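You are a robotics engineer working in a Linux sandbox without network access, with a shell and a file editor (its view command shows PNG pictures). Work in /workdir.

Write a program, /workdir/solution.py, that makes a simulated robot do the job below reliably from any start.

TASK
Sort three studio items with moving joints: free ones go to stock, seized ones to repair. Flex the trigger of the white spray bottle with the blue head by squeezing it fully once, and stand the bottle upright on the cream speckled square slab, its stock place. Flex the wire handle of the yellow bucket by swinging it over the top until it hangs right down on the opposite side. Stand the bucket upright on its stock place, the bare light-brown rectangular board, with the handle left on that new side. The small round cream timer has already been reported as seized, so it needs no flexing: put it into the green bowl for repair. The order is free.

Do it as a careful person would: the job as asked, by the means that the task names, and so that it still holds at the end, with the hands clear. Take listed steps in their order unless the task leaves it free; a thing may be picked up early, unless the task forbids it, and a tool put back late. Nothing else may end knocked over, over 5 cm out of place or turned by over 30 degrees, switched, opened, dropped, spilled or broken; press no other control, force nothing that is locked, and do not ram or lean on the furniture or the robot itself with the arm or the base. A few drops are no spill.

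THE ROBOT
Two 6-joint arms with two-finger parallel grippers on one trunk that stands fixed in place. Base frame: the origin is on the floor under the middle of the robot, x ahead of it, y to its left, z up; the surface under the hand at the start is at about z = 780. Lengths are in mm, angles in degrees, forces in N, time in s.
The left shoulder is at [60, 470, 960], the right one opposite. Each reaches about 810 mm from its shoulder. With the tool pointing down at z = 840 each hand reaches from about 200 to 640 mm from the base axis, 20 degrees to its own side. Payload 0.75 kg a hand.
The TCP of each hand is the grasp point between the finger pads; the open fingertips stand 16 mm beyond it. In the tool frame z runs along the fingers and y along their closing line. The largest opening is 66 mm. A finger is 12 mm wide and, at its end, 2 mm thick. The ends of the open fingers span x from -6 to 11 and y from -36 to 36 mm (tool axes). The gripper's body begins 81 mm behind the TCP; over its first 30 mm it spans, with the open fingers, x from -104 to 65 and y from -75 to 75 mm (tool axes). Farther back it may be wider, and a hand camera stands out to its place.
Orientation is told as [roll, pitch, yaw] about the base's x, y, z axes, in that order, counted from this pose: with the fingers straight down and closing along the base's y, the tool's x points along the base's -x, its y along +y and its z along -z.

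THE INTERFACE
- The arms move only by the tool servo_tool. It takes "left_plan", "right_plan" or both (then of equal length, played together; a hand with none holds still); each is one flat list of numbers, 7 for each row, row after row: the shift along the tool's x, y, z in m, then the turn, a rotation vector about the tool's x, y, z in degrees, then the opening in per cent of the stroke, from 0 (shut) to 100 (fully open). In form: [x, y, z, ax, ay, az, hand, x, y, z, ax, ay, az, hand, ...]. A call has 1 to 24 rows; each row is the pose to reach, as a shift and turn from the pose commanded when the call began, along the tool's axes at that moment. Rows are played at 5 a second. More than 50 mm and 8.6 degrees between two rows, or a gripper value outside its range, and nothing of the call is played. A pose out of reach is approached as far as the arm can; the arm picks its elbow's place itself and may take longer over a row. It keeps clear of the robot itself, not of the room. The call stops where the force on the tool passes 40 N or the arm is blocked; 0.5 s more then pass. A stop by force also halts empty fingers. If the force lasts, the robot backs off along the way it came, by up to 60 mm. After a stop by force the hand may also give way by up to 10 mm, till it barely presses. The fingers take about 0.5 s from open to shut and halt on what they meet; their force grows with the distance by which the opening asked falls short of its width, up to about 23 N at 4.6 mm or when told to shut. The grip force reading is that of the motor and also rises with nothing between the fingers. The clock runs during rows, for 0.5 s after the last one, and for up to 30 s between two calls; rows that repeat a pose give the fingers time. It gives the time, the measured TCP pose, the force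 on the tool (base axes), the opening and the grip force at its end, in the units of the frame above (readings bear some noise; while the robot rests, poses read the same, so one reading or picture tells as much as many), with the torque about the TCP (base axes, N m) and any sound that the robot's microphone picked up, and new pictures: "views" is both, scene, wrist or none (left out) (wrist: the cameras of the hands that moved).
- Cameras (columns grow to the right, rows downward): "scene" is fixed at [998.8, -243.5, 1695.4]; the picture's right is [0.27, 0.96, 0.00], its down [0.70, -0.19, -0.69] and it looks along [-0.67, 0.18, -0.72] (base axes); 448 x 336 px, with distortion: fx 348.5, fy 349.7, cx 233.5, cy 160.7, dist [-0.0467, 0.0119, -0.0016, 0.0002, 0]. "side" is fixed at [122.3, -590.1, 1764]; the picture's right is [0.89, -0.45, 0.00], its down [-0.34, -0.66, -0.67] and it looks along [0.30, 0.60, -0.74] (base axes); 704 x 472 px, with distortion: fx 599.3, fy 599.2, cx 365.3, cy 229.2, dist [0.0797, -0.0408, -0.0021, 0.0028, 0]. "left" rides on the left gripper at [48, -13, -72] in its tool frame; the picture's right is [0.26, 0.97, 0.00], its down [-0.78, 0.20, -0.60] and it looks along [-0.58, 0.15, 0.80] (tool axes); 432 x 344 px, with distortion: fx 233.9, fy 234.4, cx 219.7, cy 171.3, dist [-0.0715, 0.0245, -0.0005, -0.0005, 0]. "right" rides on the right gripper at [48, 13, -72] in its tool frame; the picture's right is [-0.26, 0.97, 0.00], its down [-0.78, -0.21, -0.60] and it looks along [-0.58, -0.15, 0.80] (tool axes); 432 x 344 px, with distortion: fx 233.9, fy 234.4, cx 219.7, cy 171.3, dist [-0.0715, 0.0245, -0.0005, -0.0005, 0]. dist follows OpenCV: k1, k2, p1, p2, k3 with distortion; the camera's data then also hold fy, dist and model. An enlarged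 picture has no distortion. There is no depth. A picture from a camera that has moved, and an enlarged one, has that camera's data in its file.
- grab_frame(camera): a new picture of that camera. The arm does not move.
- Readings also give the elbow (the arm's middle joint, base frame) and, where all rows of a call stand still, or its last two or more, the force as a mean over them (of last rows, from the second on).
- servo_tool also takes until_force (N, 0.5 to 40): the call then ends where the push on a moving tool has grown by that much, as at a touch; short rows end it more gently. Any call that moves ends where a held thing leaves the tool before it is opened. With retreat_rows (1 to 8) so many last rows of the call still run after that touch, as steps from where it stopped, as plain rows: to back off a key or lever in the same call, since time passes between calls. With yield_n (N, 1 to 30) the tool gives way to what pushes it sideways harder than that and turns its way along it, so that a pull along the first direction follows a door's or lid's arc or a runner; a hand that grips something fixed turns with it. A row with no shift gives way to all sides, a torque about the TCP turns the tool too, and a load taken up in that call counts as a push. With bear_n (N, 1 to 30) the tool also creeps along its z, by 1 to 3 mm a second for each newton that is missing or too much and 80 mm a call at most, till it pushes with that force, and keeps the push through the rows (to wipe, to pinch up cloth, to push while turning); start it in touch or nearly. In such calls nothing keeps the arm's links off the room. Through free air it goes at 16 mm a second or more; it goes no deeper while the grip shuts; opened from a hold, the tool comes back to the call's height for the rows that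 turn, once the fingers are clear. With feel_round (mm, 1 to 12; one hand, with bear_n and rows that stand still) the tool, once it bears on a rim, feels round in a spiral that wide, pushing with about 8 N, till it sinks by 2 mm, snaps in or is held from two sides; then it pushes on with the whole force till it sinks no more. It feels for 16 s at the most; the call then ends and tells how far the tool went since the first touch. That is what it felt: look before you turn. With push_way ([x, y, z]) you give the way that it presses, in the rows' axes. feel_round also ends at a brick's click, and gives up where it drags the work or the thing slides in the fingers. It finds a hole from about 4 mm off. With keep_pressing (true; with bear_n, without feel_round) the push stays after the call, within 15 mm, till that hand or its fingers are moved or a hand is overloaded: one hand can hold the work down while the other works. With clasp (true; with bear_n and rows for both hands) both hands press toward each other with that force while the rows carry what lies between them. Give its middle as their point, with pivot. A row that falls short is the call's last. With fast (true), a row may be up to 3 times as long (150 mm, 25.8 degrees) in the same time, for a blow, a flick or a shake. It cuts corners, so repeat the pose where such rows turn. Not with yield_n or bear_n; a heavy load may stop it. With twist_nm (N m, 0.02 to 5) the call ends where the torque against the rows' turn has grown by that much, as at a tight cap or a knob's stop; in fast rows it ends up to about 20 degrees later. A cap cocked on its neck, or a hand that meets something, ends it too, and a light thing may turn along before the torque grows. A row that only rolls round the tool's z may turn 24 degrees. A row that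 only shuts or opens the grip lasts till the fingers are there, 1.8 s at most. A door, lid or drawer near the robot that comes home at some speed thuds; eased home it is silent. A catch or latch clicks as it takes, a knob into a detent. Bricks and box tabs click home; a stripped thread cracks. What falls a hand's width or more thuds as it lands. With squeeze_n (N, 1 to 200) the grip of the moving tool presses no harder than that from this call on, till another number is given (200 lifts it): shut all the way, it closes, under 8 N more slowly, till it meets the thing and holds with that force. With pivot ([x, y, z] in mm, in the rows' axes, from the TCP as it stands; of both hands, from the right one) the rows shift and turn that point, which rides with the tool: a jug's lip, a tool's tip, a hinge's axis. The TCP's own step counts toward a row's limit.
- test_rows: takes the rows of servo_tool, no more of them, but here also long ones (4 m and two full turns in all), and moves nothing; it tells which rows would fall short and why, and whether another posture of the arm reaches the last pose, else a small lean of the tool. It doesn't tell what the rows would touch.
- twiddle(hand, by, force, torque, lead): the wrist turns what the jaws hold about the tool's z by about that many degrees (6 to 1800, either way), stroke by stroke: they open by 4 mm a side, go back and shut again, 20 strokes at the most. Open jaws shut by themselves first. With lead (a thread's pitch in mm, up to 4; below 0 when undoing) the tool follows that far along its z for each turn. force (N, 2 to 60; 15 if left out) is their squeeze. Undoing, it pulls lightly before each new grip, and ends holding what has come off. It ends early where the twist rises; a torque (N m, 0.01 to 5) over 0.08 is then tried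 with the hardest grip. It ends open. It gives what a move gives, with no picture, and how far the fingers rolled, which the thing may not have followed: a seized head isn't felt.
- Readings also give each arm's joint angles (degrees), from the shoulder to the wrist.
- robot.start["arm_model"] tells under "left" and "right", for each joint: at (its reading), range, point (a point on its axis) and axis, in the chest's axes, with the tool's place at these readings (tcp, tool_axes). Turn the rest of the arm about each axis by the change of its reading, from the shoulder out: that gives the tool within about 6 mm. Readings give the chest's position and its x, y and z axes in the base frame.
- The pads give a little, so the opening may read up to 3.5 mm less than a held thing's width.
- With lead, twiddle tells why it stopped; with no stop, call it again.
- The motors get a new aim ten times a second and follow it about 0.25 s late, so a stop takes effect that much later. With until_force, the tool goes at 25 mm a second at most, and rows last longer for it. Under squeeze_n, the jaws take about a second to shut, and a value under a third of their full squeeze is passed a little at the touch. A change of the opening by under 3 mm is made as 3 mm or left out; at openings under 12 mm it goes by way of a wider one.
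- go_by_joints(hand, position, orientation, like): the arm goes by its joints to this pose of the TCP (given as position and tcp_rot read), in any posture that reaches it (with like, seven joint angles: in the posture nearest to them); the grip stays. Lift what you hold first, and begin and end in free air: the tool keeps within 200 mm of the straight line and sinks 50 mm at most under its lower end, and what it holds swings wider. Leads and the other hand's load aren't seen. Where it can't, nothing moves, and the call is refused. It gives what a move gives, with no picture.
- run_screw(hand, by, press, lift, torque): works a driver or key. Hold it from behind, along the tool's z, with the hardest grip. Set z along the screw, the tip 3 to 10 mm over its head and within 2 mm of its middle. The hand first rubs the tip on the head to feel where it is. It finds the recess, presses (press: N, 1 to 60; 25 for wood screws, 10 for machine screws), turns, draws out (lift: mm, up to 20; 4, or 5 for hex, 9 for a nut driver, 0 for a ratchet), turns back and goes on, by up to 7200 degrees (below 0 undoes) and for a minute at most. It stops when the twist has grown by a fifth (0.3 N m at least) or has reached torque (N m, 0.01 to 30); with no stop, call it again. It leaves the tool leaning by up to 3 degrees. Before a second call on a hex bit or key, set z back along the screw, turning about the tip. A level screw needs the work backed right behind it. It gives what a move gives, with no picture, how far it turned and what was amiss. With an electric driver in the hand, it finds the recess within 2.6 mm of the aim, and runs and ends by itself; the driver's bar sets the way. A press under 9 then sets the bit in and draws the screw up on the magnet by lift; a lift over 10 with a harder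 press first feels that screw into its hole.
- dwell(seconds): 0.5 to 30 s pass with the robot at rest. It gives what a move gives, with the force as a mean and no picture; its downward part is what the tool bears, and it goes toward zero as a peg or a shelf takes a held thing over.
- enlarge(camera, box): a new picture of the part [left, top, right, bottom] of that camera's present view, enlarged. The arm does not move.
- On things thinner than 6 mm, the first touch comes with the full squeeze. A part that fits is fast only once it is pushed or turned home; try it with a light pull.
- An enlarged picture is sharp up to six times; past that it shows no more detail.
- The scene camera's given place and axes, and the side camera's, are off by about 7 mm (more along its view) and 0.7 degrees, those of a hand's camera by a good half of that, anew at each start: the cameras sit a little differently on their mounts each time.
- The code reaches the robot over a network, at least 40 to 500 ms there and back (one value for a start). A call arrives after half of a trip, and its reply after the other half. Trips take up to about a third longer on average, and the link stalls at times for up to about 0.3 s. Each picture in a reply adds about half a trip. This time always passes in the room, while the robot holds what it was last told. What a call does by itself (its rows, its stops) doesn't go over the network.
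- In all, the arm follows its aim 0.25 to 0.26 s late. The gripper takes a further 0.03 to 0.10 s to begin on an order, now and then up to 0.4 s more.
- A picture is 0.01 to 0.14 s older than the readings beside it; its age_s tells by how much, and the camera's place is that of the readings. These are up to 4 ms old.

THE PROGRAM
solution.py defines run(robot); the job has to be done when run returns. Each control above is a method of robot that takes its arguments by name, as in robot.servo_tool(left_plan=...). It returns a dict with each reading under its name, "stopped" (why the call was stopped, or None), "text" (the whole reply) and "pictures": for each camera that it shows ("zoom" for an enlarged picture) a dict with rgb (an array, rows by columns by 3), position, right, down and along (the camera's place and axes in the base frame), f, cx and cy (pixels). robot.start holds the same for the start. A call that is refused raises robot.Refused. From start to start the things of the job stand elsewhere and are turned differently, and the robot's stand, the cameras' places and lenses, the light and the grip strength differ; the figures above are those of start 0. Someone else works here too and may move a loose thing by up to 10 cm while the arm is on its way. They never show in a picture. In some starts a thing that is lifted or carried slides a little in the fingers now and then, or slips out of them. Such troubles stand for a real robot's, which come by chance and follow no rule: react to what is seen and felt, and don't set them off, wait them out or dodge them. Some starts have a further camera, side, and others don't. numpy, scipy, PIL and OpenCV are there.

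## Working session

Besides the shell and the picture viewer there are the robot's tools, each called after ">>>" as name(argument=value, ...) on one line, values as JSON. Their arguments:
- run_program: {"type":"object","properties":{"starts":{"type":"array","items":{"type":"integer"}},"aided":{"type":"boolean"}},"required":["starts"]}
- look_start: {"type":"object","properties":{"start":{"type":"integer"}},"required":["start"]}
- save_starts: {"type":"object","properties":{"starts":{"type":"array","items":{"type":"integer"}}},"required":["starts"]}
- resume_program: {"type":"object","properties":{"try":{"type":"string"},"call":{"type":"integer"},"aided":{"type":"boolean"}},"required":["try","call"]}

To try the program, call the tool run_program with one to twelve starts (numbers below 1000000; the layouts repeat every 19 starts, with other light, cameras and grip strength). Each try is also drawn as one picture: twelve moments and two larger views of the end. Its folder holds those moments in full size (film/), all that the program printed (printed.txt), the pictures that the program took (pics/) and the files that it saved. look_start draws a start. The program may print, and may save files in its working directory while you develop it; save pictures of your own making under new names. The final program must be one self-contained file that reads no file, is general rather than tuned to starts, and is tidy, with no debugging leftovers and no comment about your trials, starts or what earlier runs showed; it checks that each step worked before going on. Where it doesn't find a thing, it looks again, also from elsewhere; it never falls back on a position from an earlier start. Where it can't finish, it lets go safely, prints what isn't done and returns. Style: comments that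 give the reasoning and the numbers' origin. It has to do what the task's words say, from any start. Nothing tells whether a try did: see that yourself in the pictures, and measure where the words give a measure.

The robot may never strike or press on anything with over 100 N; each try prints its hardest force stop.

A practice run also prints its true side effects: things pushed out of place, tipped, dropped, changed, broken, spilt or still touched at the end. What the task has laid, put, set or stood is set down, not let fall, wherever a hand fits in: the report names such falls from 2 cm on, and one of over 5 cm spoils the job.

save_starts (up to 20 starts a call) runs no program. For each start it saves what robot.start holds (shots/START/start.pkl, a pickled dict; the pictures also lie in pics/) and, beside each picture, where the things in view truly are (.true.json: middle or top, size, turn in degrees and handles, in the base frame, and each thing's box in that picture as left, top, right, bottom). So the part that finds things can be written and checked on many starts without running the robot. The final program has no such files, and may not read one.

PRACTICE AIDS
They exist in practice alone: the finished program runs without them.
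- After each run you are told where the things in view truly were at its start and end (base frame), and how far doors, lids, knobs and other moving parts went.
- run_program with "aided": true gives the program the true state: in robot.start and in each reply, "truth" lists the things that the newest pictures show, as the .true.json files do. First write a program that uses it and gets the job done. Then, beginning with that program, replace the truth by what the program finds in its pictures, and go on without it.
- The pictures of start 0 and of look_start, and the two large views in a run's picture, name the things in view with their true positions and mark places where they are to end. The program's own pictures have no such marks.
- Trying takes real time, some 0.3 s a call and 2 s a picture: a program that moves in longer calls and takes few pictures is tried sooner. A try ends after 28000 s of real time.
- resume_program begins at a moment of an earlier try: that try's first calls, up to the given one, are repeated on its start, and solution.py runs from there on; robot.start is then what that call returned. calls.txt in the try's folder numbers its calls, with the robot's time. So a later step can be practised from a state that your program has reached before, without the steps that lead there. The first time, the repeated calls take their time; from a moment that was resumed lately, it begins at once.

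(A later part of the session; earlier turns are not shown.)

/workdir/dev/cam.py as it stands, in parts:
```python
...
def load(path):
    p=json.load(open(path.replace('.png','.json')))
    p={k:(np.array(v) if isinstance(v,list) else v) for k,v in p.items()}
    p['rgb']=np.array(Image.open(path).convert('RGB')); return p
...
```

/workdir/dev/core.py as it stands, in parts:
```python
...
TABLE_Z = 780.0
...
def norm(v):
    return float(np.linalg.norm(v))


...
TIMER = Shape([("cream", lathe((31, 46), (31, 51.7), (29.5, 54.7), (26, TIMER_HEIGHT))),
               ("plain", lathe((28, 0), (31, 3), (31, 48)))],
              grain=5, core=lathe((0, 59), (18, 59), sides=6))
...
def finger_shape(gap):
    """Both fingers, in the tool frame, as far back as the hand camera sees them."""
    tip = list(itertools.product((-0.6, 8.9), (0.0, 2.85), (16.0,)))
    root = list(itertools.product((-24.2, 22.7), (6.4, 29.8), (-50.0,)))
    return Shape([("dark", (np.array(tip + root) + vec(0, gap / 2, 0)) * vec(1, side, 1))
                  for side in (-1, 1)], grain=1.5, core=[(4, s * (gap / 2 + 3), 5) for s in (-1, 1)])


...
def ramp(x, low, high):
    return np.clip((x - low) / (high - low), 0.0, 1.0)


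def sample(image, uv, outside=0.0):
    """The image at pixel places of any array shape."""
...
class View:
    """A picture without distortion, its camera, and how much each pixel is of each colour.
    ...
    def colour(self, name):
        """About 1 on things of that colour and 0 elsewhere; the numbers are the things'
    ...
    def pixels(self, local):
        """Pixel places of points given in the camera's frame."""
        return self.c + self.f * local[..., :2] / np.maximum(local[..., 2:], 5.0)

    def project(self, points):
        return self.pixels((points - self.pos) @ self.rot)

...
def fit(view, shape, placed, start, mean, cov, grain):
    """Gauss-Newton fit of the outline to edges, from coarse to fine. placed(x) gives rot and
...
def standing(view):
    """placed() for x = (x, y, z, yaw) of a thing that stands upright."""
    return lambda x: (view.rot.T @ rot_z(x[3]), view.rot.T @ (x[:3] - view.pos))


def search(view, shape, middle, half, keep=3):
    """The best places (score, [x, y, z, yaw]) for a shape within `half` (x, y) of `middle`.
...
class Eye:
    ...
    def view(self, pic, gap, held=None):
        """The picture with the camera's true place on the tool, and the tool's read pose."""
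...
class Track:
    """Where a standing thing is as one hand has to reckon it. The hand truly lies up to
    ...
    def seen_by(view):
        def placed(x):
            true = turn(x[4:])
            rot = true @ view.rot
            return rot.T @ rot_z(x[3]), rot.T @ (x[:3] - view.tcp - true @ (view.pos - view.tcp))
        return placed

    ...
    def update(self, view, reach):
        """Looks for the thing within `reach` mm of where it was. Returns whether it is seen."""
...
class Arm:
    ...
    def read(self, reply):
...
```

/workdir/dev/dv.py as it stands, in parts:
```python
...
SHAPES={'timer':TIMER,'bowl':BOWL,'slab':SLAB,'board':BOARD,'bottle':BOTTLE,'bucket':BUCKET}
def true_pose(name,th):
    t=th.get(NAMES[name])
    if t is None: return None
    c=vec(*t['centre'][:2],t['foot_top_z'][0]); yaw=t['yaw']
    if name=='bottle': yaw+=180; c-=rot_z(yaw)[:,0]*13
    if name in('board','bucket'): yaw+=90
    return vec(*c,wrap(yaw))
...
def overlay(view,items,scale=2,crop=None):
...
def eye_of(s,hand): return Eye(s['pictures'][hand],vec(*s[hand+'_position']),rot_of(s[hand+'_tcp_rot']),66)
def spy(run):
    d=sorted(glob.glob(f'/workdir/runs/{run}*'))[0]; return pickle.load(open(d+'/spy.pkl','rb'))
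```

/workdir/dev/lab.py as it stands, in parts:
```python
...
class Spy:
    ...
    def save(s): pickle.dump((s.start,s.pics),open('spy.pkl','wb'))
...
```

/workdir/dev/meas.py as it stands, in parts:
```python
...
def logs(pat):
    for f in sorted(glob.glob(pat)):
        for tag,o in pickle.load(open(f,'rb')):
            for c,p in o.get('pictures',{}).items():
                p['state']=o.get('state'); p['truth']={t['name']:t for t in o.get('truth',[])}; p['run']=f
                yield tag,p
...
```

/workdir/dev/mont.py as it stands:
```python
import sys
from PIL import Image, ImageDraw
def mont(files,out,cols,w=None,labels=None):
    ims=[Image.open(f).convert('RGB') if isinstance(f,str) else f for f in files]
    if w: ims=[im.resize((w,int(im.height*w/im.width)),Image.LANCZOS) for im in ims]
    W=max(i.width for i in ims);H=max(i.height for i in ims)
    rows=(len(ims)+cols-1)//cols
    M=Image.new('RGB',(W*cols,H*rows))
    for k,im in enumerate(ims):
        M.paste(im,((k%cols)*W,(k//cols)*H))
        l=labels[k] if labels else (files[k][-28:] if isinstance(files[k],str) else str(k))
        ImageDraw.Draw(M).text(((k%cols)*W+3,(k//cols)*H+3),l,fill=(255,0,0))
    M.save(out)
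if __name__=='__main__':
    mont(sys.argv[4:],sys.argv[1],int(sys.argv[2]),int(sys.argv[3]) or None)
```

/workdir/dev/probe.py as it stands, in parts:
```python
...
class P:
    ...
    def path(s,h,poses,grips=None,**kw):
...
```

View /workdir/dev/m.png

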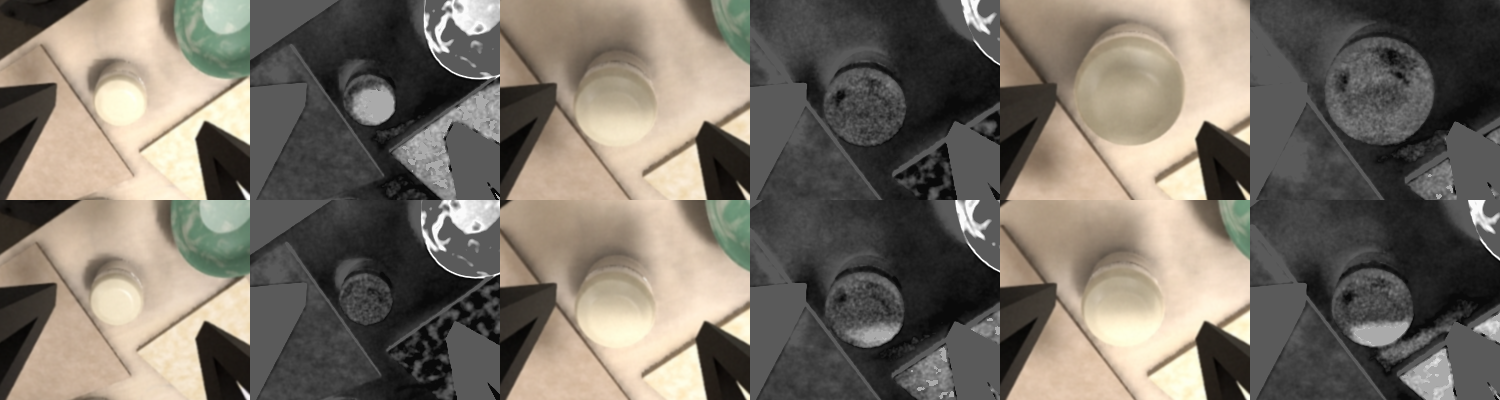

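```bash
cd /workdir/dev; cat > t_tint.py <<'E'
from dv import *
import os
def tint2(v,lim=250):
    grid = np.mgrid[280:700:10, -800:800:10, TABLE_Z:TABLE_Z + 1].reshape(3, -1).T
    uv=v.project(grid); seen=sample(v.logs,uv); top=sample(v.rgb,uv).max(1)
    ok=seen[:,0]>4.0; seen,top=seen[ok],top[ok]
    b=seen[:,0]>=np.median(seen[:,0]); share=(top[b]>lim).mean()
    s=seen[top<lim]; s=s[s[:,0]>=np.median(s[:,0])]
    return np.median(s,0),share
seen=set(); ims=[]
for d in sorted(glob.glob('/workdir/runs/0[34]*/spy.pkl')):
    st=d.split('start')[1].split('/')[0]
    if st in seen or d.split('/')[3][:3] not in('035','043','047'): continue
    seen.add(st); first,pics=pickle.load(open(d,'rb')); out=st
    for cam in first['pictures']:
        v=View(first['pictures'][cam]); t,share=tint2(v)
        if cam=='left':
            p=next(p['left'] for n,name,kw,p,th in pics if 'left' in p); t3,s3=tint2(View(p))
            out+=f' | {cam} {v.tint*100} {t*100} {share:.2f} later {t3*100} {s3:.2f}'
            if share>.2: ims.append(first['pictures'][cam]['rgb'])
        elif share>.1: out+=f' | {cam} {v.tint*100} {t*100} {share:.2f}'
    print(out)
Image.fromarray(np.hstack(ims[:3])).save('m.png')
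E
python3 t_tint.py
```

```text
305 | left [537.4  12.5  16.2] [537.4  12.5  16.2] 0.00 later [516.8  13.3  18.2] 0.00
307 | left [544.4   5.3  12.8] [544.2   5.3  12.8] 0.06 later [534.8   5.1  12.6] 0.00
312 | left [542.9   7.3  10.7] [542.7   7.3  10.9] 0.06 later [532.5   7.4  11.4] 0.00
313 | scene [552.5   1.2   6. ] [534.5   5.8   9.5] 0.59 | left [545.1   5.6  10.6] [544.8   5.7  10.8] 0.08 later [522.8   7.3  13.2] 0.00 | side [538.5  10.1  14.8] [531.9  11.2  17. ] 0.41
314 | left [546.8   5.8  12.3] [545.2   6.1  12.8] 0.54 later [540.6   5.6  13.1] 0.01
316 | left [532.8   6.5   7.1] [532.8   6.5   7.1] 0.00 later [508.6   7.1   8.4] 0.00
317 | left [528.1  14.4  24.2] [528.1  14.4  24.2] 0.00 later [519.1  16.6  27. ] 0.18 | side [532.2  10.   20.2] [523.2  11.3  21.4] 0.22
318 | left [529.2  10.   17.4] [529.2  10.   17.4] 0.00 later [509.3  12.1  20. ] 0.00
319 | left [535.2   9.6  12.7] [535.2   9.6  12.7] 0.00 later [512.3  12.   15.2] 0.00
320 | scene [532.4   9.1  13.8] [527.   11.   15.8] 0.22 | left [554.7   0.    2.7] [532.6   5.3   9.9] 1.00 later [538.6   9.8  15.2] 0.84 | side [548.4   4.6   9. ] [531.3   8.8  13.2] 0.50
321 | left [540.8   7.9   9.6] [540.8   7.9   9.6] 0.00 later [535.    8.6  11.2] 0.00
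322 | left [540.9   4.9   9. ] [540.9   4.9   9. ] 0.00 later [526.5   6.   11.5] 0.00 | side [551.8   1.9   7. ] [532.1   7.   12.1] 0.77
323 | left [553.8   0.5   3.7] [540.6   7.6   8.4] 1.00 later [529.1   9.3  10.6] 0.42
324 | left [542.9   7.7  13.4] [542.7   7.7  13.4] 0.05 later [520.    8.7  15.6] 0.00 | side [543.4   9.2  15. ] [537.6   9.6  15.7] 0.41
325 | left [549.1  -2.2   2.4] [548.9  -2.    2.6] 0.09 later [534.1  -1.3   4.4] 0.04
326 | scene [544.1   9.5  17. ] [522.1  11.4  18.9] 0.64 | left [534.4   4.3   9.6] [534.4   4.3   9.6] 0.00 later [530.4   5.1  10.8] 0.00
327 | scene [549.3   3.7  12.8] [528.8  12.1  18.5] 0.77 | left [532.3   6.2  14.9] [532.3   6.2  14.9] 0.00 later [525.1   7.   16.5] 0.00
328 | left [542.6   2.7   4.5] [542.6   2.7   4.5] 0.00 later [532.8   3.6   6.2] 0.01
329 | left [552.9   0.    7.8] [533.3   9.9  16.7] 1.00 later [527.3  10.9  18.3] 0.42
330 | scene [529.2   7.6  15.7] [526.3   7.8  16.2] 0.12 | left [537.7   8.5  15.6] [537.7   8.5  15.6] 0.00 later [521.1   9.5  17.4] 0.00
```

View /workdir/dev/m.png

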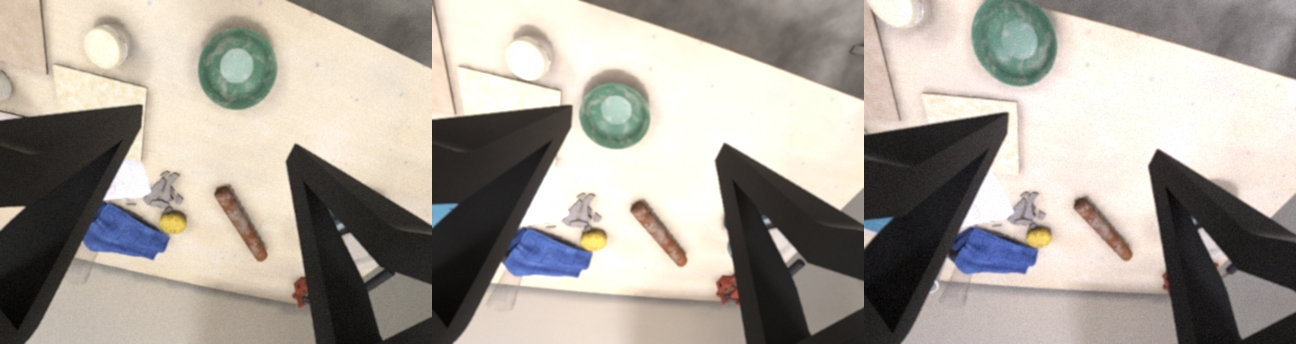

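```bash
cd /workdir/dev; cat t_search.py t_zoom.py t_first.py | head -90; ls ../shots | wc -l; nproc
```

```text
from dv import *
import sys
names=sys.argv[1].split(','); starts=[int(a) for a in sys.argv[2:]] or range(19)
bad=[];lab=[]
for name in names:
  shape=SHAPES[name]; good=[]; wrong=[]; t0=time.time()
  for i in starts:
    s,th=start(i); T=true_pose(name,th)
    for cam in('scene','side'):
        if cam not in s['pictures']: continue
        v=View(s['pictures'][cam]); res=[]
        for sc,p in search(v,shape,(180,-700),(780,700),TABLE_Z):
            x,cov,sup=fit(v,shape,standing(v),p,p,np.diag([30,30,4,15.])**2,shape.grain)
            res.append((sc,sup,x))
        hit=[r for r in res if norm(r[2][:2]-T[:2])<40]; miss=[r for r in res if norm(r[2][:2]-T[:2])>=40]
        h=max(hit,key=lambda r:r[1]) if hit else (0,0,T*0); m=max(miss,key=lambda r:r[1]) if miss else (0,0,T)
        dy=(h[2][3]-T[3]+shape.period/2)%shape.period-shape.period/2 if shape.period else 0
        good.append((h[0],h[1],norm(h[2][:2]-T[:2]) if hit else 0,abs(dy) if hit else 0)); wrong.append(m[:2])
        if h[1]<m[1]+.1 or h[1]<.45 or abs(dy)>10:
            print('  ',name,i,cam,'hit %.2f %.2f dyaw %.0f'%(h[0],h[1],dy),'miss %.2f %.2f'%m[:2],m[2])
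            bad.append(overlay(v,[(shape,standing(v)(h[2] if hit else T))],3,220)); bad.append(overlay(v,[(shape,standing(v)(m[2]))],3,220)); lab+=[f'{name} {i} {cam}','miss']
  np.set_printoptions(precision=2); print(name,'good',*np.percentile(good,[0,10,50,100],axis=0).T,'wrong',*np.percentile(wrong,[50,90,100],axis=0).T,'t %.1f'%((time.time()-t0)/len(good)))
if bad: mont(bad[:40],'m.png',8,labels=lab)
from dv import *
import sys
from multiprocessing import Pool
def one(f):
    s,th,out=pickle.load(open(f,'rb')); res=[]; tint={}
    for cam,name,k,score,pose,z in out:
        if len(sys.argv)>1 and name not in sys.argv[1].split(','): continue
        if cam not in tint: tint[cam]=View(s['pictures'][cam]).tint
        v=View(z,tint[cam]); shape=SHAPES[name]; T=true_pose(name,th)
        sc,p=search(v,shape,pose[:2]-100,pose[:2]+100,TABLE_Z,keep=1)[0]
        x,cov,sup=fit(v,shape,standing(v),p,p,np.diag([20,20,1,10])**2,shape.grain)
        e=x-T; e[3]=(e[3]+shape.period/2)%shape.period-shape.period/2 if shape.period else 0
        res.append((name,f.split('start')[1][:3],cam,k,score,sc,sup,e,overlay(v,[(shape,standing(v)(x))],1)))
    return res
if __name__=='__main__':
    R=sum(Pool(2).map(one,sorted(glob.glob('/workdir/runs/017*/survey.pkl'))),[])
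    bad=[]
    for name in SHAPES:
        r=[x for x in R if x[0]==name]
        if not r: continue
        good=[x for x in r if norm(x[7][:2])<45 and abs(x[7][3])<20]; false=[x for x in r if not any(x is g for g in good)]
        print(name,'found',len({(x[1],x[2]) for x in good}),'of',len({(x[1],x[2]) for x in r}),'err',np.percentile([norm(x[7][:2]) for x in good],[50,100]),'yaw',np.percentile([abs(x[7][3]) for x in good],[50,100]))
        print('  true  low',[(x[1],x[2],x[3],'%.2f %.2f %.2f'%x[4:7]) for x in sorted(good,key=lambda x:x[6])[:5]])
        print('  false top',[(x[1],x[2],x[3],'%.2f %.2f %.2f'%x[4:7]) for x in sorted(false,key=lambda x:-x[6])[:5]])
        print('  missed',{(x[1],x[2]) for x in r}-{(x[1],x[2]) for x in good})
        if name in('timer','board','slab','bottle'): bad+=sorted(good,key=lambda x:x[6])[:3]+sorted(false,key=lambda x:-x[6])[:3]
    mont([x[8] for x in bad],'m.png',6,310,labels=['%s %s %s %.2f'%(x[0],x[1],x[2],x[6]) for x in bad])
from dv import *
import sys,re
ims=[];lab=[]
for d in sys.argv[1:]:
    s,p=pickle.load(open(f'/workdir/runs/{d}/spy.pkl','rb')); P={n:(pics,th) for n,_,_,pics,th in p}; seen=set()
    for l in open(f'/workdir/runs/{d}/log.txt'):
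        m=re.match(r'(\d+) \d+s   track bucket off',l)
        if not m: continue
        n=int(m[1]); pics,th=P[n]; hand=list(pics)[0]; view=eye_of(s,hand).view(pics[hand],66)
        key=tuple((view.tcp/60).round())
        if key in seen: continue
        seen.add(key)
        T=true_pose('bucket',th); res=[]
        for e in((0,0),(15,10),(-15,10),(5,-20)):
            t=Track(BUCKET,T+vec(*e,0,0)); t0=time.time(); ok=t.update(view,60); res.append('%s %.2f'%((t.x-np.r_[T,0,0,0])[:3].round(),t.support))
        print(d,n,*res,t.x[4:],'%.1fs'%(time.time()-t0))
        ims.append(overlay(view,[(BUCKET,Track.seen_by(view)(t.x))],1)); lab.append('%s %d'%(d[-6:],n))
mont(ims,'m.png',6,300,lab)
19
2
```

```bash
cd /workdir/dev; cat > t_clip.py <<'E'
from dv import *
import core,re,sys
from multiprocessing import Pool
old_tc=View.table_colour; old_init=View.__init__
def new_tc(self):
    uv = self.project(np.mgrid[280:700:10, -800:800:10, TABLE_Z:TABLE_Z + 1].reshape(3, -1).T)
    seen = sample(self.logs, uv); ok=seen[:, 0] > 4.0
    light=np.percentile(seen[ok,0],75)
    seen = seen[ok & (sample(self.rgb, uv).max(1) < 250)]
    return np.r_[light,np.median(seen[seen[:, 0] >= np.median(seen[:, 0])], axis=0)[1:]]
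def new_init(self,pic,tint=None):
    old_init(self,pic,tint)
    lost=ramp(self.rgb[...,0],248,252)*np.maximum(self.tint[1]-self.logs[...,1],0)
    self.logs+=lost[...,None]*np.float32([1/3,1,1/2])
def mode(m):
    View.table_colour=new_tc if m else old_tc; View.__init__=new_init if m==2 else old_init
def one(d):
    first,pics=pickle.load(open(d+'/spy.pkl','rb')); P={n:(kw,p,th) for n,name,kw,p,th in pics}; res=[]
    L=open(d+'/log.txt').read().split('\n')
    for m in (0,1,2):
        mode(m); eye={h:eye_of(first,h) for h in('left','right')}; tint={c:View(p).tint for c,p in first['pictures'].items()}; k=0; prev=None
        for l in L:
            if 'travel' in l: prev=None
            g=re.match(r'(\d+) \S+\s+track timer \S+ \[(.*)\]',l)
            if g:
                x=np.array(g[2].split(),float); kw,p,th=P[int(g[1])]; h=kw['camera']
                t=Track(TIMER,x[:4]+(3,-2,2,0)); t.x[4:]=x[4:]; t.update(eye[h].view(p[h],66),18)
                T=true_pose('timer',th)
                if T is None or norm((T-x[:4])[:2])<40: res.append((m,'hand',d[-12:],g[1],t.support,norm(t.pos-x[:3])))
            g=re.match(r'(\d+) \S+\s+sight (scene|side) (timer|slab|board|bowl|bottle) \S+ \[(.*?)\]',l)
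            if g and int(g[1])<36:
                kw,p,th=P[int(g[1])]; x=np.array(g[4].split(),float); T=true_pose(g[3],th); shape=SHAPES[g[3]]
                if 'zoom' not in p or T is None or norm((T-x)[:2])>45: continue
                z=View(p['zoom'],tint[g[2]]); rot,sh=standing(z)(x); 
                if np.any(abs(z.pixels(sh)-z.size/2)>z.size/2): continue
                score,pose=search(z,shape,x,(30,30))[0]
                for _ in range(2): pose,_,sup=fit(z,shape,standing(z),pose,np.r_[pose[:2],x[2],pose[3]],np.diag([20,20,1,15])**2,shape.grain)
                res.append((m,g[3],d[-12:],g[1],(score+sup)/2,norm((pose-x)[:2])))
    return res
if __name__=='__main__':
    ds=[os.path.dirname(f) for f in sorted(glob.glob('/workdir/runs/0[34]*/spy.pkl')) if f.split('/')[3][:3] in('035','047')] if (os:=__import__('os')) else 0
    R=sum(Pool(2).map(one,ds),[]); np.set_printoptions(precision=2)
    for kind in('hand','timer','slab','board','bowl','bottle'):
        for m in(0,1,2):
            r=[x for x in R if x[0]==m and x[1]==kind]
            print(kind,m,len(r),np.percentile([x[4] for x in r],[0,5,20,50]),'dev',np.percentile([x[5] for x in r],[50,95,100]),[(x[2][-3:],x[3],round(x[4],2)) for x in sorted(r,key=lambda x:x[4])[:5]])
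E
time python3 t_clip.py
```

```text
hand 0 153 [0.13 0.7  0.81 0.92] dev [ 0.57  4.68 17.27] [('329', '50', 0.13), ('323', '83', 0.34), ('329', '92', 0.57), ('329', '143', 0.59), ('320', '66', 0.6)]
hand 1 153 [0.64 0.76 0.87 0.94] dev [ 0.8  10.7  31.94] [('329', '106', 0.64), ('320', '102', 0.67), ('320', '66', 0.68), ('323', '38', 0.69), ('329', '62', 0.7)]
hand 2 153 [0.66 0.76 0.86 0.94] dev [ 0.85 10.63 32.05] [('320', '99', 0.66), ('320', '57', 0.66), ('323', '38', 0.69), ('320', '66', 0.7), ('320', '121', 0.73)]
timer 0 70 [0.8  0.83 0.87 0.91] dev [0.18 0.5  0.73] [('313', '2', np.float64(0.8)), ('328', '4', np.float64(0.8)), ('328', '34', np.float64(0.8)), ('328', '2', np.float64(0.83)), ('314', '2', np.float64(0.83))]
timer 1 70 [0.8  0.83 0.87 0.91] dev [0.19 0.55 0.65] [('313', '2', np.float64(0.8)), ('328', '34', np.float64(0.81)), ('328', '4', np.float64(0.81)), ('328', '2', np.float64(0.83)), ('314', '2', np.float64(0.83))]
timer 2 70 [0.69 0.81 0.87 0.91] dev [0.2  0.56 0.65] [('305', '32', np.float64(0.69)), ('322', '32', np.float64(0.71)), ('313', '2', np.float64(0.8)), ('314', '32', np.float64(0.81)), ('328', '34', np.float64(0.81))]
slab 0 36 [0.04 0.35 0.72 0.86] dev [ 0.39 33.32 49.74] [('327', '20', np.float64(0.04)), ('319', '16', np.float64(0.3)), ('313', '24', np.float64(0.37)), ('314', '16', np.float64(0.43)), ('313', '20', np.float64(0.55))]
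slab 1 36 [0.3  0.42 0.72 0.86] dev [ 0.39 18.57 34.48] [('319', '16', np.float64(0.3)), ('313', '24', np.float64(0.38)), ('314', '16', np.float64(0.43)), ('327', '20', np.float64(0.65)), ('313', '20', np.float64(0.7))]
slab 2 36 [0.3  0.52 0.73 0.86] dev [ 0.4  10.81 34.48] [('319', '16', np.float64(0.3)), ('314', '16', np.float64(0.43)), ('313', '20', np.float64(0.55)), ('327', '20', np.float64(0.65)), ('316', '16', np.float64(0.72))]
board 0 34 [0.51 0.54 0.67 0.77] dev [0.38 1.57 6.39] [('305', '26', np.float64(0.51)), ('326', '30', np.float64(0.53)), ('328', '26', np.float64(0.55)), ('324', '26', np.float64(0.6)), ('316', '26', np.float64(0.62))]
board 1 34 [0.51 0.55 0.67 0.75] dev [0.37 2.73 6.39] [('305', '26', np.float64(0.51)), ('326', '30', np.float64(0.53)), ('328', '26', np.float64(0.56)), ('324', '26', np.float64(0.6)), ('316', '26', np.float64(0.62))]
board 2 34 [0.51 0.55 0.67 0.74] dev [0.37 2.54 6.39] [('305', '26', np.float64(0.51)), ('326', '30', np.float64(0.53)), ('328', '26', np.float64(0.56)), ('324', '26', np.float64(0.6)), ('316', '26', np.float64(0.62))]
bowl 0 40 [0.58 0.67 0.77 0.85] dev [0.19 0.8  1.28] [('327', '8', np.float64(0.58)), ('320', '6', np.float64(0.62)), ('313', '6', np.float64(0.67)), ('317', '6', np.float64(0.73)), ('322', '8', np.float64(0.74))]
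bowl 1 40 [0.63 0.74 0.8  0.85] dev [0.18 0.98 1.36] [('320', '6', np.float64(0.63)), ('317', '6', np.float64(0.73)), ('326', '8', np.float64(0.74)), ('314', '8', np.float64(0.77)), ('328', '6', np.float64(0.77))]
bowl 2 40 [0.63 0.74 0.8  0.85] dev [0.18 0.98 1.36] [('320', '6', np.float64(0.63)), ('317', '6', np.float64(0.73)), ('326', '8', np.float64(0.74)), ('314', '8', np.float64(0.77)), ('328', '6', np.float64(0.77))]
bottle 0 35 [0.   0.64 0.73 0.83] dev [ 0.36  1.32 42.68] [('313', '12', np.float64(0.0)), ('327', '14', np.float64(0.62)), ('323', '16', np.float64(0.64)), ('314', '10', np.float64(0.69)), ('324', '10', np.float64(0.72))]
bottle 1 35 [0.   0.67 0.75 0.84] dev [ 0.35  1.31 38.22] [('313', '12', np.float64(0.0)), ('323', '16', np.float64(0.64)), ('314', '10', np.float64(0.68)), ('324', '10', np.float64(0.72)), ('328', '12', np.float64(0.72))]
bottle 2 35 [0.   0.67 0.75 0.84] dev [ 0.35  1.31 38.22] [('313', '12', np.float64(0.0)), ('323', '16', np.float64(0.64)), ('314', '10', np.float64(0.68)), ('324', '10', np.float64(0.72)), ('328', '12', np.float64(0.72))]
real	0m52.534s
user	1m30.445s
sys	0m1.791s
```

```bash
cd /workdir/dev; cat > t_clip2.py <<'E'
from t_clip import *
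import os
ims=[];lab=[]
for d in sorted(glob.glob('/workdir/runs/0[34]*')):
    if not d.endswith(('035_start320','047_start323','047_start329','035_start314','035_start313','035_start317')): continue
    first,pics=pickle.load(open(d+'/spy.pkl','rb')); P={n:(kw,p,th) for n,name,kw,p,th in pics}
    for l in open(d+'/log.txt'):
        g=re.match(r'(\d+) \S+\s+track timer \S+ \[(.*)\]',l)
        if not g: continue
        x=np.array(g[2].split(),float); kw,p,th=P[int(g[1])]; h=kw['camera']; out=[];o=[]
        for m in(0,1,2):
            mode(m); v=eye_of(first,h).view(p[h],66)
            t=Track(TIMER,x[:4]+(3,-2,2,0)); t.x[4:]=x[4:]; t.update(v,18); out.append((t.pos,t.support)); o.append(overlay(v,[(TIMER,Track.seen_by(v)(t.x))],2,180))
        if max(norm(a[0]-x[:3]) for a in out)>4:
            print(d[-3:],g[1],x[:3],*['%s %.2f'%a for a in out]); ims+=o; lab+=['%s %s m%d'%(d[-3:],g[1],m) for m in range(3)]
mont(ims[:45],'m.png',9,labels=lab)
E
python3 t_clip2.py
```

```text
313 46 [274.3 228.4 779.6] [277.3 226.4 781.6] 0.08 [277.3 226.4 781.6] 0.08 [277.3 226.4 781.6] 0.08
320 57 [365.6 310.7 775. ] [365.8 311.5 774.9] 0.76 [366.3 311.  778.9] 0.77 [366.3 311.1 779.1] 0.66
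320 60 [365.8 311.  776.1] [365.7 310.9 776.1] 0.87 [366.1 310.4 780.1] 0.91 [366.1 310.4 780.1] 0.92
320 63 [365.9 311.5 776.5] [365.9 311.4 776.5] 0.86 [366.4 311.  780.5] 0.92 [366.4 311.  780.5] 0.94
320 66 [366.3 312.5 777. ] [366.5 312.6 777.1] 0.60 [367.  312.2 781. ] 0.68 [367.  312.2 781. ] 0.70
320 102 [367.4 306.8 775.4] [367.6 307.7 775.3] 0.74 [368.  307.2 779.5] 0.67 [368.  307.1 779.6] 0.76
320 105 [367.1 307.8 775.8] [367.  307.8 775.9] 0.79 [367.5 307.4 780. ] 0.84 [367.4 307.3 780. ] 0.87
320 111 [367.  308.  776.7] [367.  308.  776.7] 0.84 [367.5 307.5 780.7] 0.88 [367.5 307.5 780.7] 0.89
320 117 [367.  307.9 776.5] [367.  308.  776.4] 0.74 [367.5 307.5 780.5] 0.80 [367.6 307.4 780.5] 0.82
320 143 [439.5 466.5 783.6] [439.6 467.3 783.6] 0.75 [440.9 467.4 787.5] 0.91 [440.9 467.4 787.5] 0.91
323 38 [314.8 202.3 762.3] [317.  200.9 760.8] 0.71 [310.7 210.4 787.6] 0.69 [310.4 210.6 787.3] 0.69
323 41 [305.6 215.8 778.8] [310.4 217.  784.4] 0.71 [305.9 216.5 782.6] 0.89 [305.9 216.5 782.6] 0.89
323 43 [303.8 216.8 780.2] [299.8 219.1 779.8] 0.73 [302.  217.6 781.1] 0.94 [302.1 217.7 781.1] 0.95
323 83 [327.3 384.8 785.8] [330.3 382.8 787.8] 0.34 [339.8 379.2 795.9] 0.91 [339.1 379.2 795.5] 0.92
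329 34 [322.4 223.5 767.9] [322.7 224.  767.5] 0.77 [322.8 223.1 776. ] 0.90 [322.7 223.  775.9] 0.87
329 36 [321.4 221.6 770.5] [321.3 221.2 770.8] 0.77 [322.1 220.4 779. ] 0.95 [322.1 220.3 779. ] 0.95
329 38 [321.4 221.6 770.5] [320.  224.5 770.4] 0.90 [321.  221.2 779.1] 0.99 [320.9 221.2 779. ] 0.99
329 50 [323.2 215.6 780. ] [326.2 213.6 782. ] 0.13 [322.  220.4 777.9] 0.93 [322.  220.4 777.9] 0.93
329 62 [322.2 222.6 768.4] [322.3 222.4 768.4] 0.79 [322.3 221.  776.3] 0.70 [321.6 220.6 777.4] 0.83
329 64 [322.2 222.6 768.4] [321.5 221.4 771.2] 0.80 [322.2 220.1 779.3] 0.94 [322.1 220.  779.3] 0.89
329 76 [321.  220.1 767.2] [320.7 219.3 767.3] 0.81 [321.5 220.  775.9] 0.78 [321.4 219.8 775.9] 0.85
329 78 [321.  220.1 767.2] [321.2 221.2 771.1] 0.85 [321.8 219.9 779.3] 0.89 [321.8 219.9 779.3] 0.93
329 90 [321.4 219.6 768.4] [321.2 218.  768.8] 0.77 [321.8 218.4 777.1] 0.87 [322.1 218.9 777.9] 0.76
329 92 [328.5 219.3 757.3] [315.3 229.9 760.7] 0.57 [322.2 220.3 779.1] 0.81 [322.1 220.3 779.1] 0.95
329 94 [328.5 219.3 757.3] [331.5 217.3 759.3] 0.11 [331.5 217.3 759.3] 0.12 [331.5 217.3 759.3] 0.18
329 106 [271.6 258.1 769. ] [270.8 256.7 769. ] 0.70 [272.3 259.4 777.9] 0.64 [270.9 256.9 777.9] 0.77
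329 109 [271.6 253.9 770.9] [271.6 253.2 771.1] 0.85 [272.3 252.2 779.5] 0.96 [272.2 252.4 779.7] 0.84
329 111 [270.8 254.9 770.8] [267.2 258.8 769.9] 0.87 [271.1 253.6 779.2] 0.99 [271.1 253.7 779.2] 0.99
329 116 [271.  254.8 771.2] [271.  255.  771.1] 0.87 [271.2 253.3 779.7] 0.97 [271.2 253.3 779.7] 0.98
329 122 [270.8 254.7 771. ] [270.8 254.7 771. ] 0.80 [271.7 253.6 779.1] 0.74 [271.7 253.6 779.1] 0.74
329 143 [307.6 365.5 753.8] [306.2 366.7 751.5] 0.59 [301.2 368.4 784.9] 0.96 [300.8 368.3 785. ] 0.93
```

View /workdir/dev/m.png

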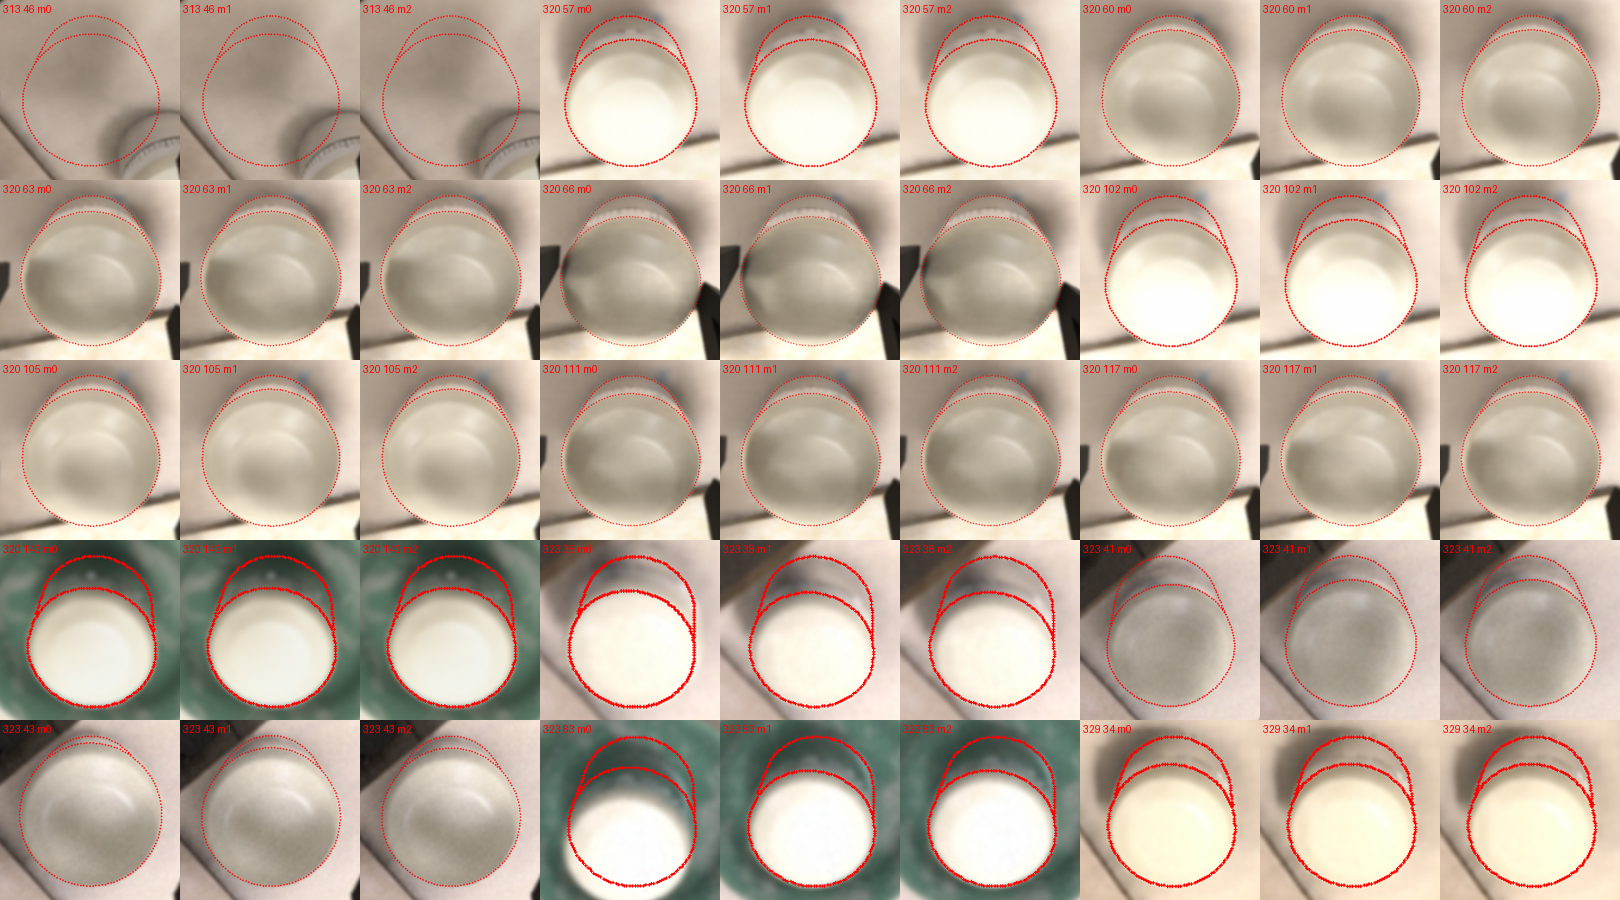

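```bash
cd /workdir/dev; cat t_eye.py | head -30; cat > t_eye2.py <<'E'
from t_clip import *
import os
seen=set(); ims=[];lab=[]
for f in sorted(glob.glob('/workdir/runs/0[345]*/spy.pkl')):
    st=f.split('start')[1].split('/')[0]
    if st in seen or f.split('/')[3][:3] not in('035','043','047'): continue
    seen.add(st); first,pics=pickle.load(open(f,'rb')); out=st
    for h in('left','right'):
        E=[]
        for m in(0,1):
            mode(m); e=eye_of(first,h); E.append(e); out+=' | %s %.2f'%(e.told[1].T@(e.pos-e.told[0]),e.support)
        if norm(E[0].pos-E[1].pos)>1 or E[1].support<.6:
            for m in(0,1):
                mode(m); v=View(first['pictures'][h]); e=E[m]
                ims.append(overlay(v,[(finger_shape(66),(e.rot.T,-e.rot.T@e.pos))],1)); lab.append(f'{st} {h} m{m}')
                ims.append(Image.fromarray(np.uint8(v.colour('dark')*255)).convert('RGB')); lab.append('')
    print(out)
mont(ims[:24],'m.png',4,380,labels=lab)
E
python3 t_eye2.py
```

```text
from dv import *
np.set_printoptions(precision=2)
M=[]
for i in range(19):
    s,th=start(i)
    for hand in('left','right'):
        e=eye_of(s,hand); M.append(np.r_[e.pos-e.told[0],rotvec_of(e.rot@e.told[1].T),e.support])
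M=np.array(M); print(M.mean(0),M.std(0),M[:,-1].min(),M[0])
st,pics=spy('008'); eye=eye_of(st,'left'); T=true_pose('bottle',pics[0][5]); tr=Track(BOTTLE,T); ims=[]
for i in range(7):
    v=eye.view(pics[i][3]['left'],pics[i][4]['left_finger_gap']); off=tr.update(v,60 if i==0 else 15); print(i,off,tr.x-np.r_[T,0,0,0],np.sqrt(np.diag(tr.cov)),tr.support)
    if i in(1,4): ims.append(overlay(v,[(BOTTLE,Track.seen_by(v)(tr.x))],4,800))
mont(ims,'m.png',2)
305 | [3.5 3.2 3.9] 0.52 | [3.5 3.2 4. ] 0.52 | [-5.1 -3.  -0.7] 0.55 | [-5.1 -3.  -0.7] 0.55
307 | [-6.4 -0.8 -4.7] 0.79 | [-6.4 -0.7 -4.8] 0.79 | [ 1.1 -1.  -4.4] 0.70 | [ 1.1 -1.  -4.4] 0.70
312 | [ 1.5 -0.5  1. ] 0.81 | [ 1.5 -0.5  1. ] 0.81 | [-3.9 -2.8  3. ] 0.68 | [-3.9 -2.8  3. ] 0.68
313 | [-1.2 -0.3 -4.1] 0.78 | [-1.2 -0.3 -4.1] 0.78 | [-1.   0.1 -0.3] 0.71 | [-1.   0.1 -0.3] 0.71
314 | [ 1.5 -0.6 -2.2] 0.79 | [ 1.5 -0.6 -2.2] 0.79 | [ 2.8 -0.7 -3.6] 0.72 | [ 2.9 -0.7 -3.6] 0.71
316 | [ 1.1  0.  -7.1] 0.77 | [ 1.1  0.  -7.1] 0.77 | [-0.1 -4.6 -2.7] 0.75 | [-0.1 -4.6 -2.7] 0.75
317 | [  0.1   0.1 -10. ] 0.67 | [  0.1   0.1 -10. ] 0.67 | [-3.7  5.6  4.3] 0.64 | [-3.7  5.6  4.3] 0.64
318 | [3.4 2.4 3.5] 0.78 | [3.4 2.4 3.4] 0.78 | [ 0.5 -3.9  3.5] 0.66 | [ 0.5 -3.9  3.5] 0.66
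319 | [-1.6  2.  -4.5] 0.78 | [-1.6  2.  -4.5] 0.78 | [ 0.3  0.4 -3.6] 0.74 | [ 0.3  0.4 -3.6] 0.74
320 | [ 3.1 -2.3 -0.3] 0.28 | [ 2.7  0.5 -3.1] 0.75 | [-2.1 -1.1 -2.1] 0.74 | [-2.1 -1.1 -2.1] 0.74
321 | [-0.9 -0.4  4.2] 0.79 | [-0.9 -0.4  4.2] 0.79 | [-2.  -0.4 -1.6] 0.69 | [-2.  -0.4 -1.6] 0.70
322 | [-2.9  3.9 -4.1] 0.73 | [-2.9  3.8 -4.1] 0.73 | [-2.8  0.7 -0.2] 0.64 | [-2.9  0.7 -0.3] 0.63
323 | [ 0.3 -2.7 -4.5] 0.74 | [ 0.4 -2.6 -4.6] 0.78 | [-0.4  2.4 -7.2] 0.67 | [-0.4  2.4 -7.2] 0.67
324 | [-2.2  1.9  0.1] 0.77 | [-2.2  1.9  0.1] 0.77 | [-2.2  0.2  7.6] 0.31 | [-2.2  0.2  7.6] 0.31
325 | [-3.8  2.2 -6.6] 0.71 | [-3.8  2.3 -6.7] 0.71 | [ 4.  -0.7 -3.9] 0.73 | [ 4.  -0.7 -3.9] 0.73
326 | [-0.5  0.9 -3.4] 0.77 | [-0.5  0.9 -3.4] 0.77 | [-1.  -0.8 -7.5] 0.65 | [-1.  -0.8 -7.5] 0.65
327 | [ 0.5 -0.6  0.2] 0.76 | [ 0.5 -0.6  0.2] 0.76 | [4.9 1.9 1.8] 0.64 | [4.9 1.9 1.8] 0.64
328 | [ 0.3 -1.6  4.9] 0.80 | [ 0.3 -1.6  4.9] 0.80 | [ 0.2 -1.4  0.1] 0.72 | [ 0.2 -1.4  0.1] 0.72
329 | [ 1.6 -4.3 -0.6] 0.23 | [ 1.   1.4 -6.4] 0.76 | [2.4 3.4 3.8] 0.58 | [2.4 3.4 3.8] 0.58
330 | [-1.8  1.1 -0. ] 0.78 | [-1.8  1.1 -0. ] 0.78 | [-0.4 -0.  -3.7] 0.68 | [-0.4 -0.  -3.7] 0.68
```

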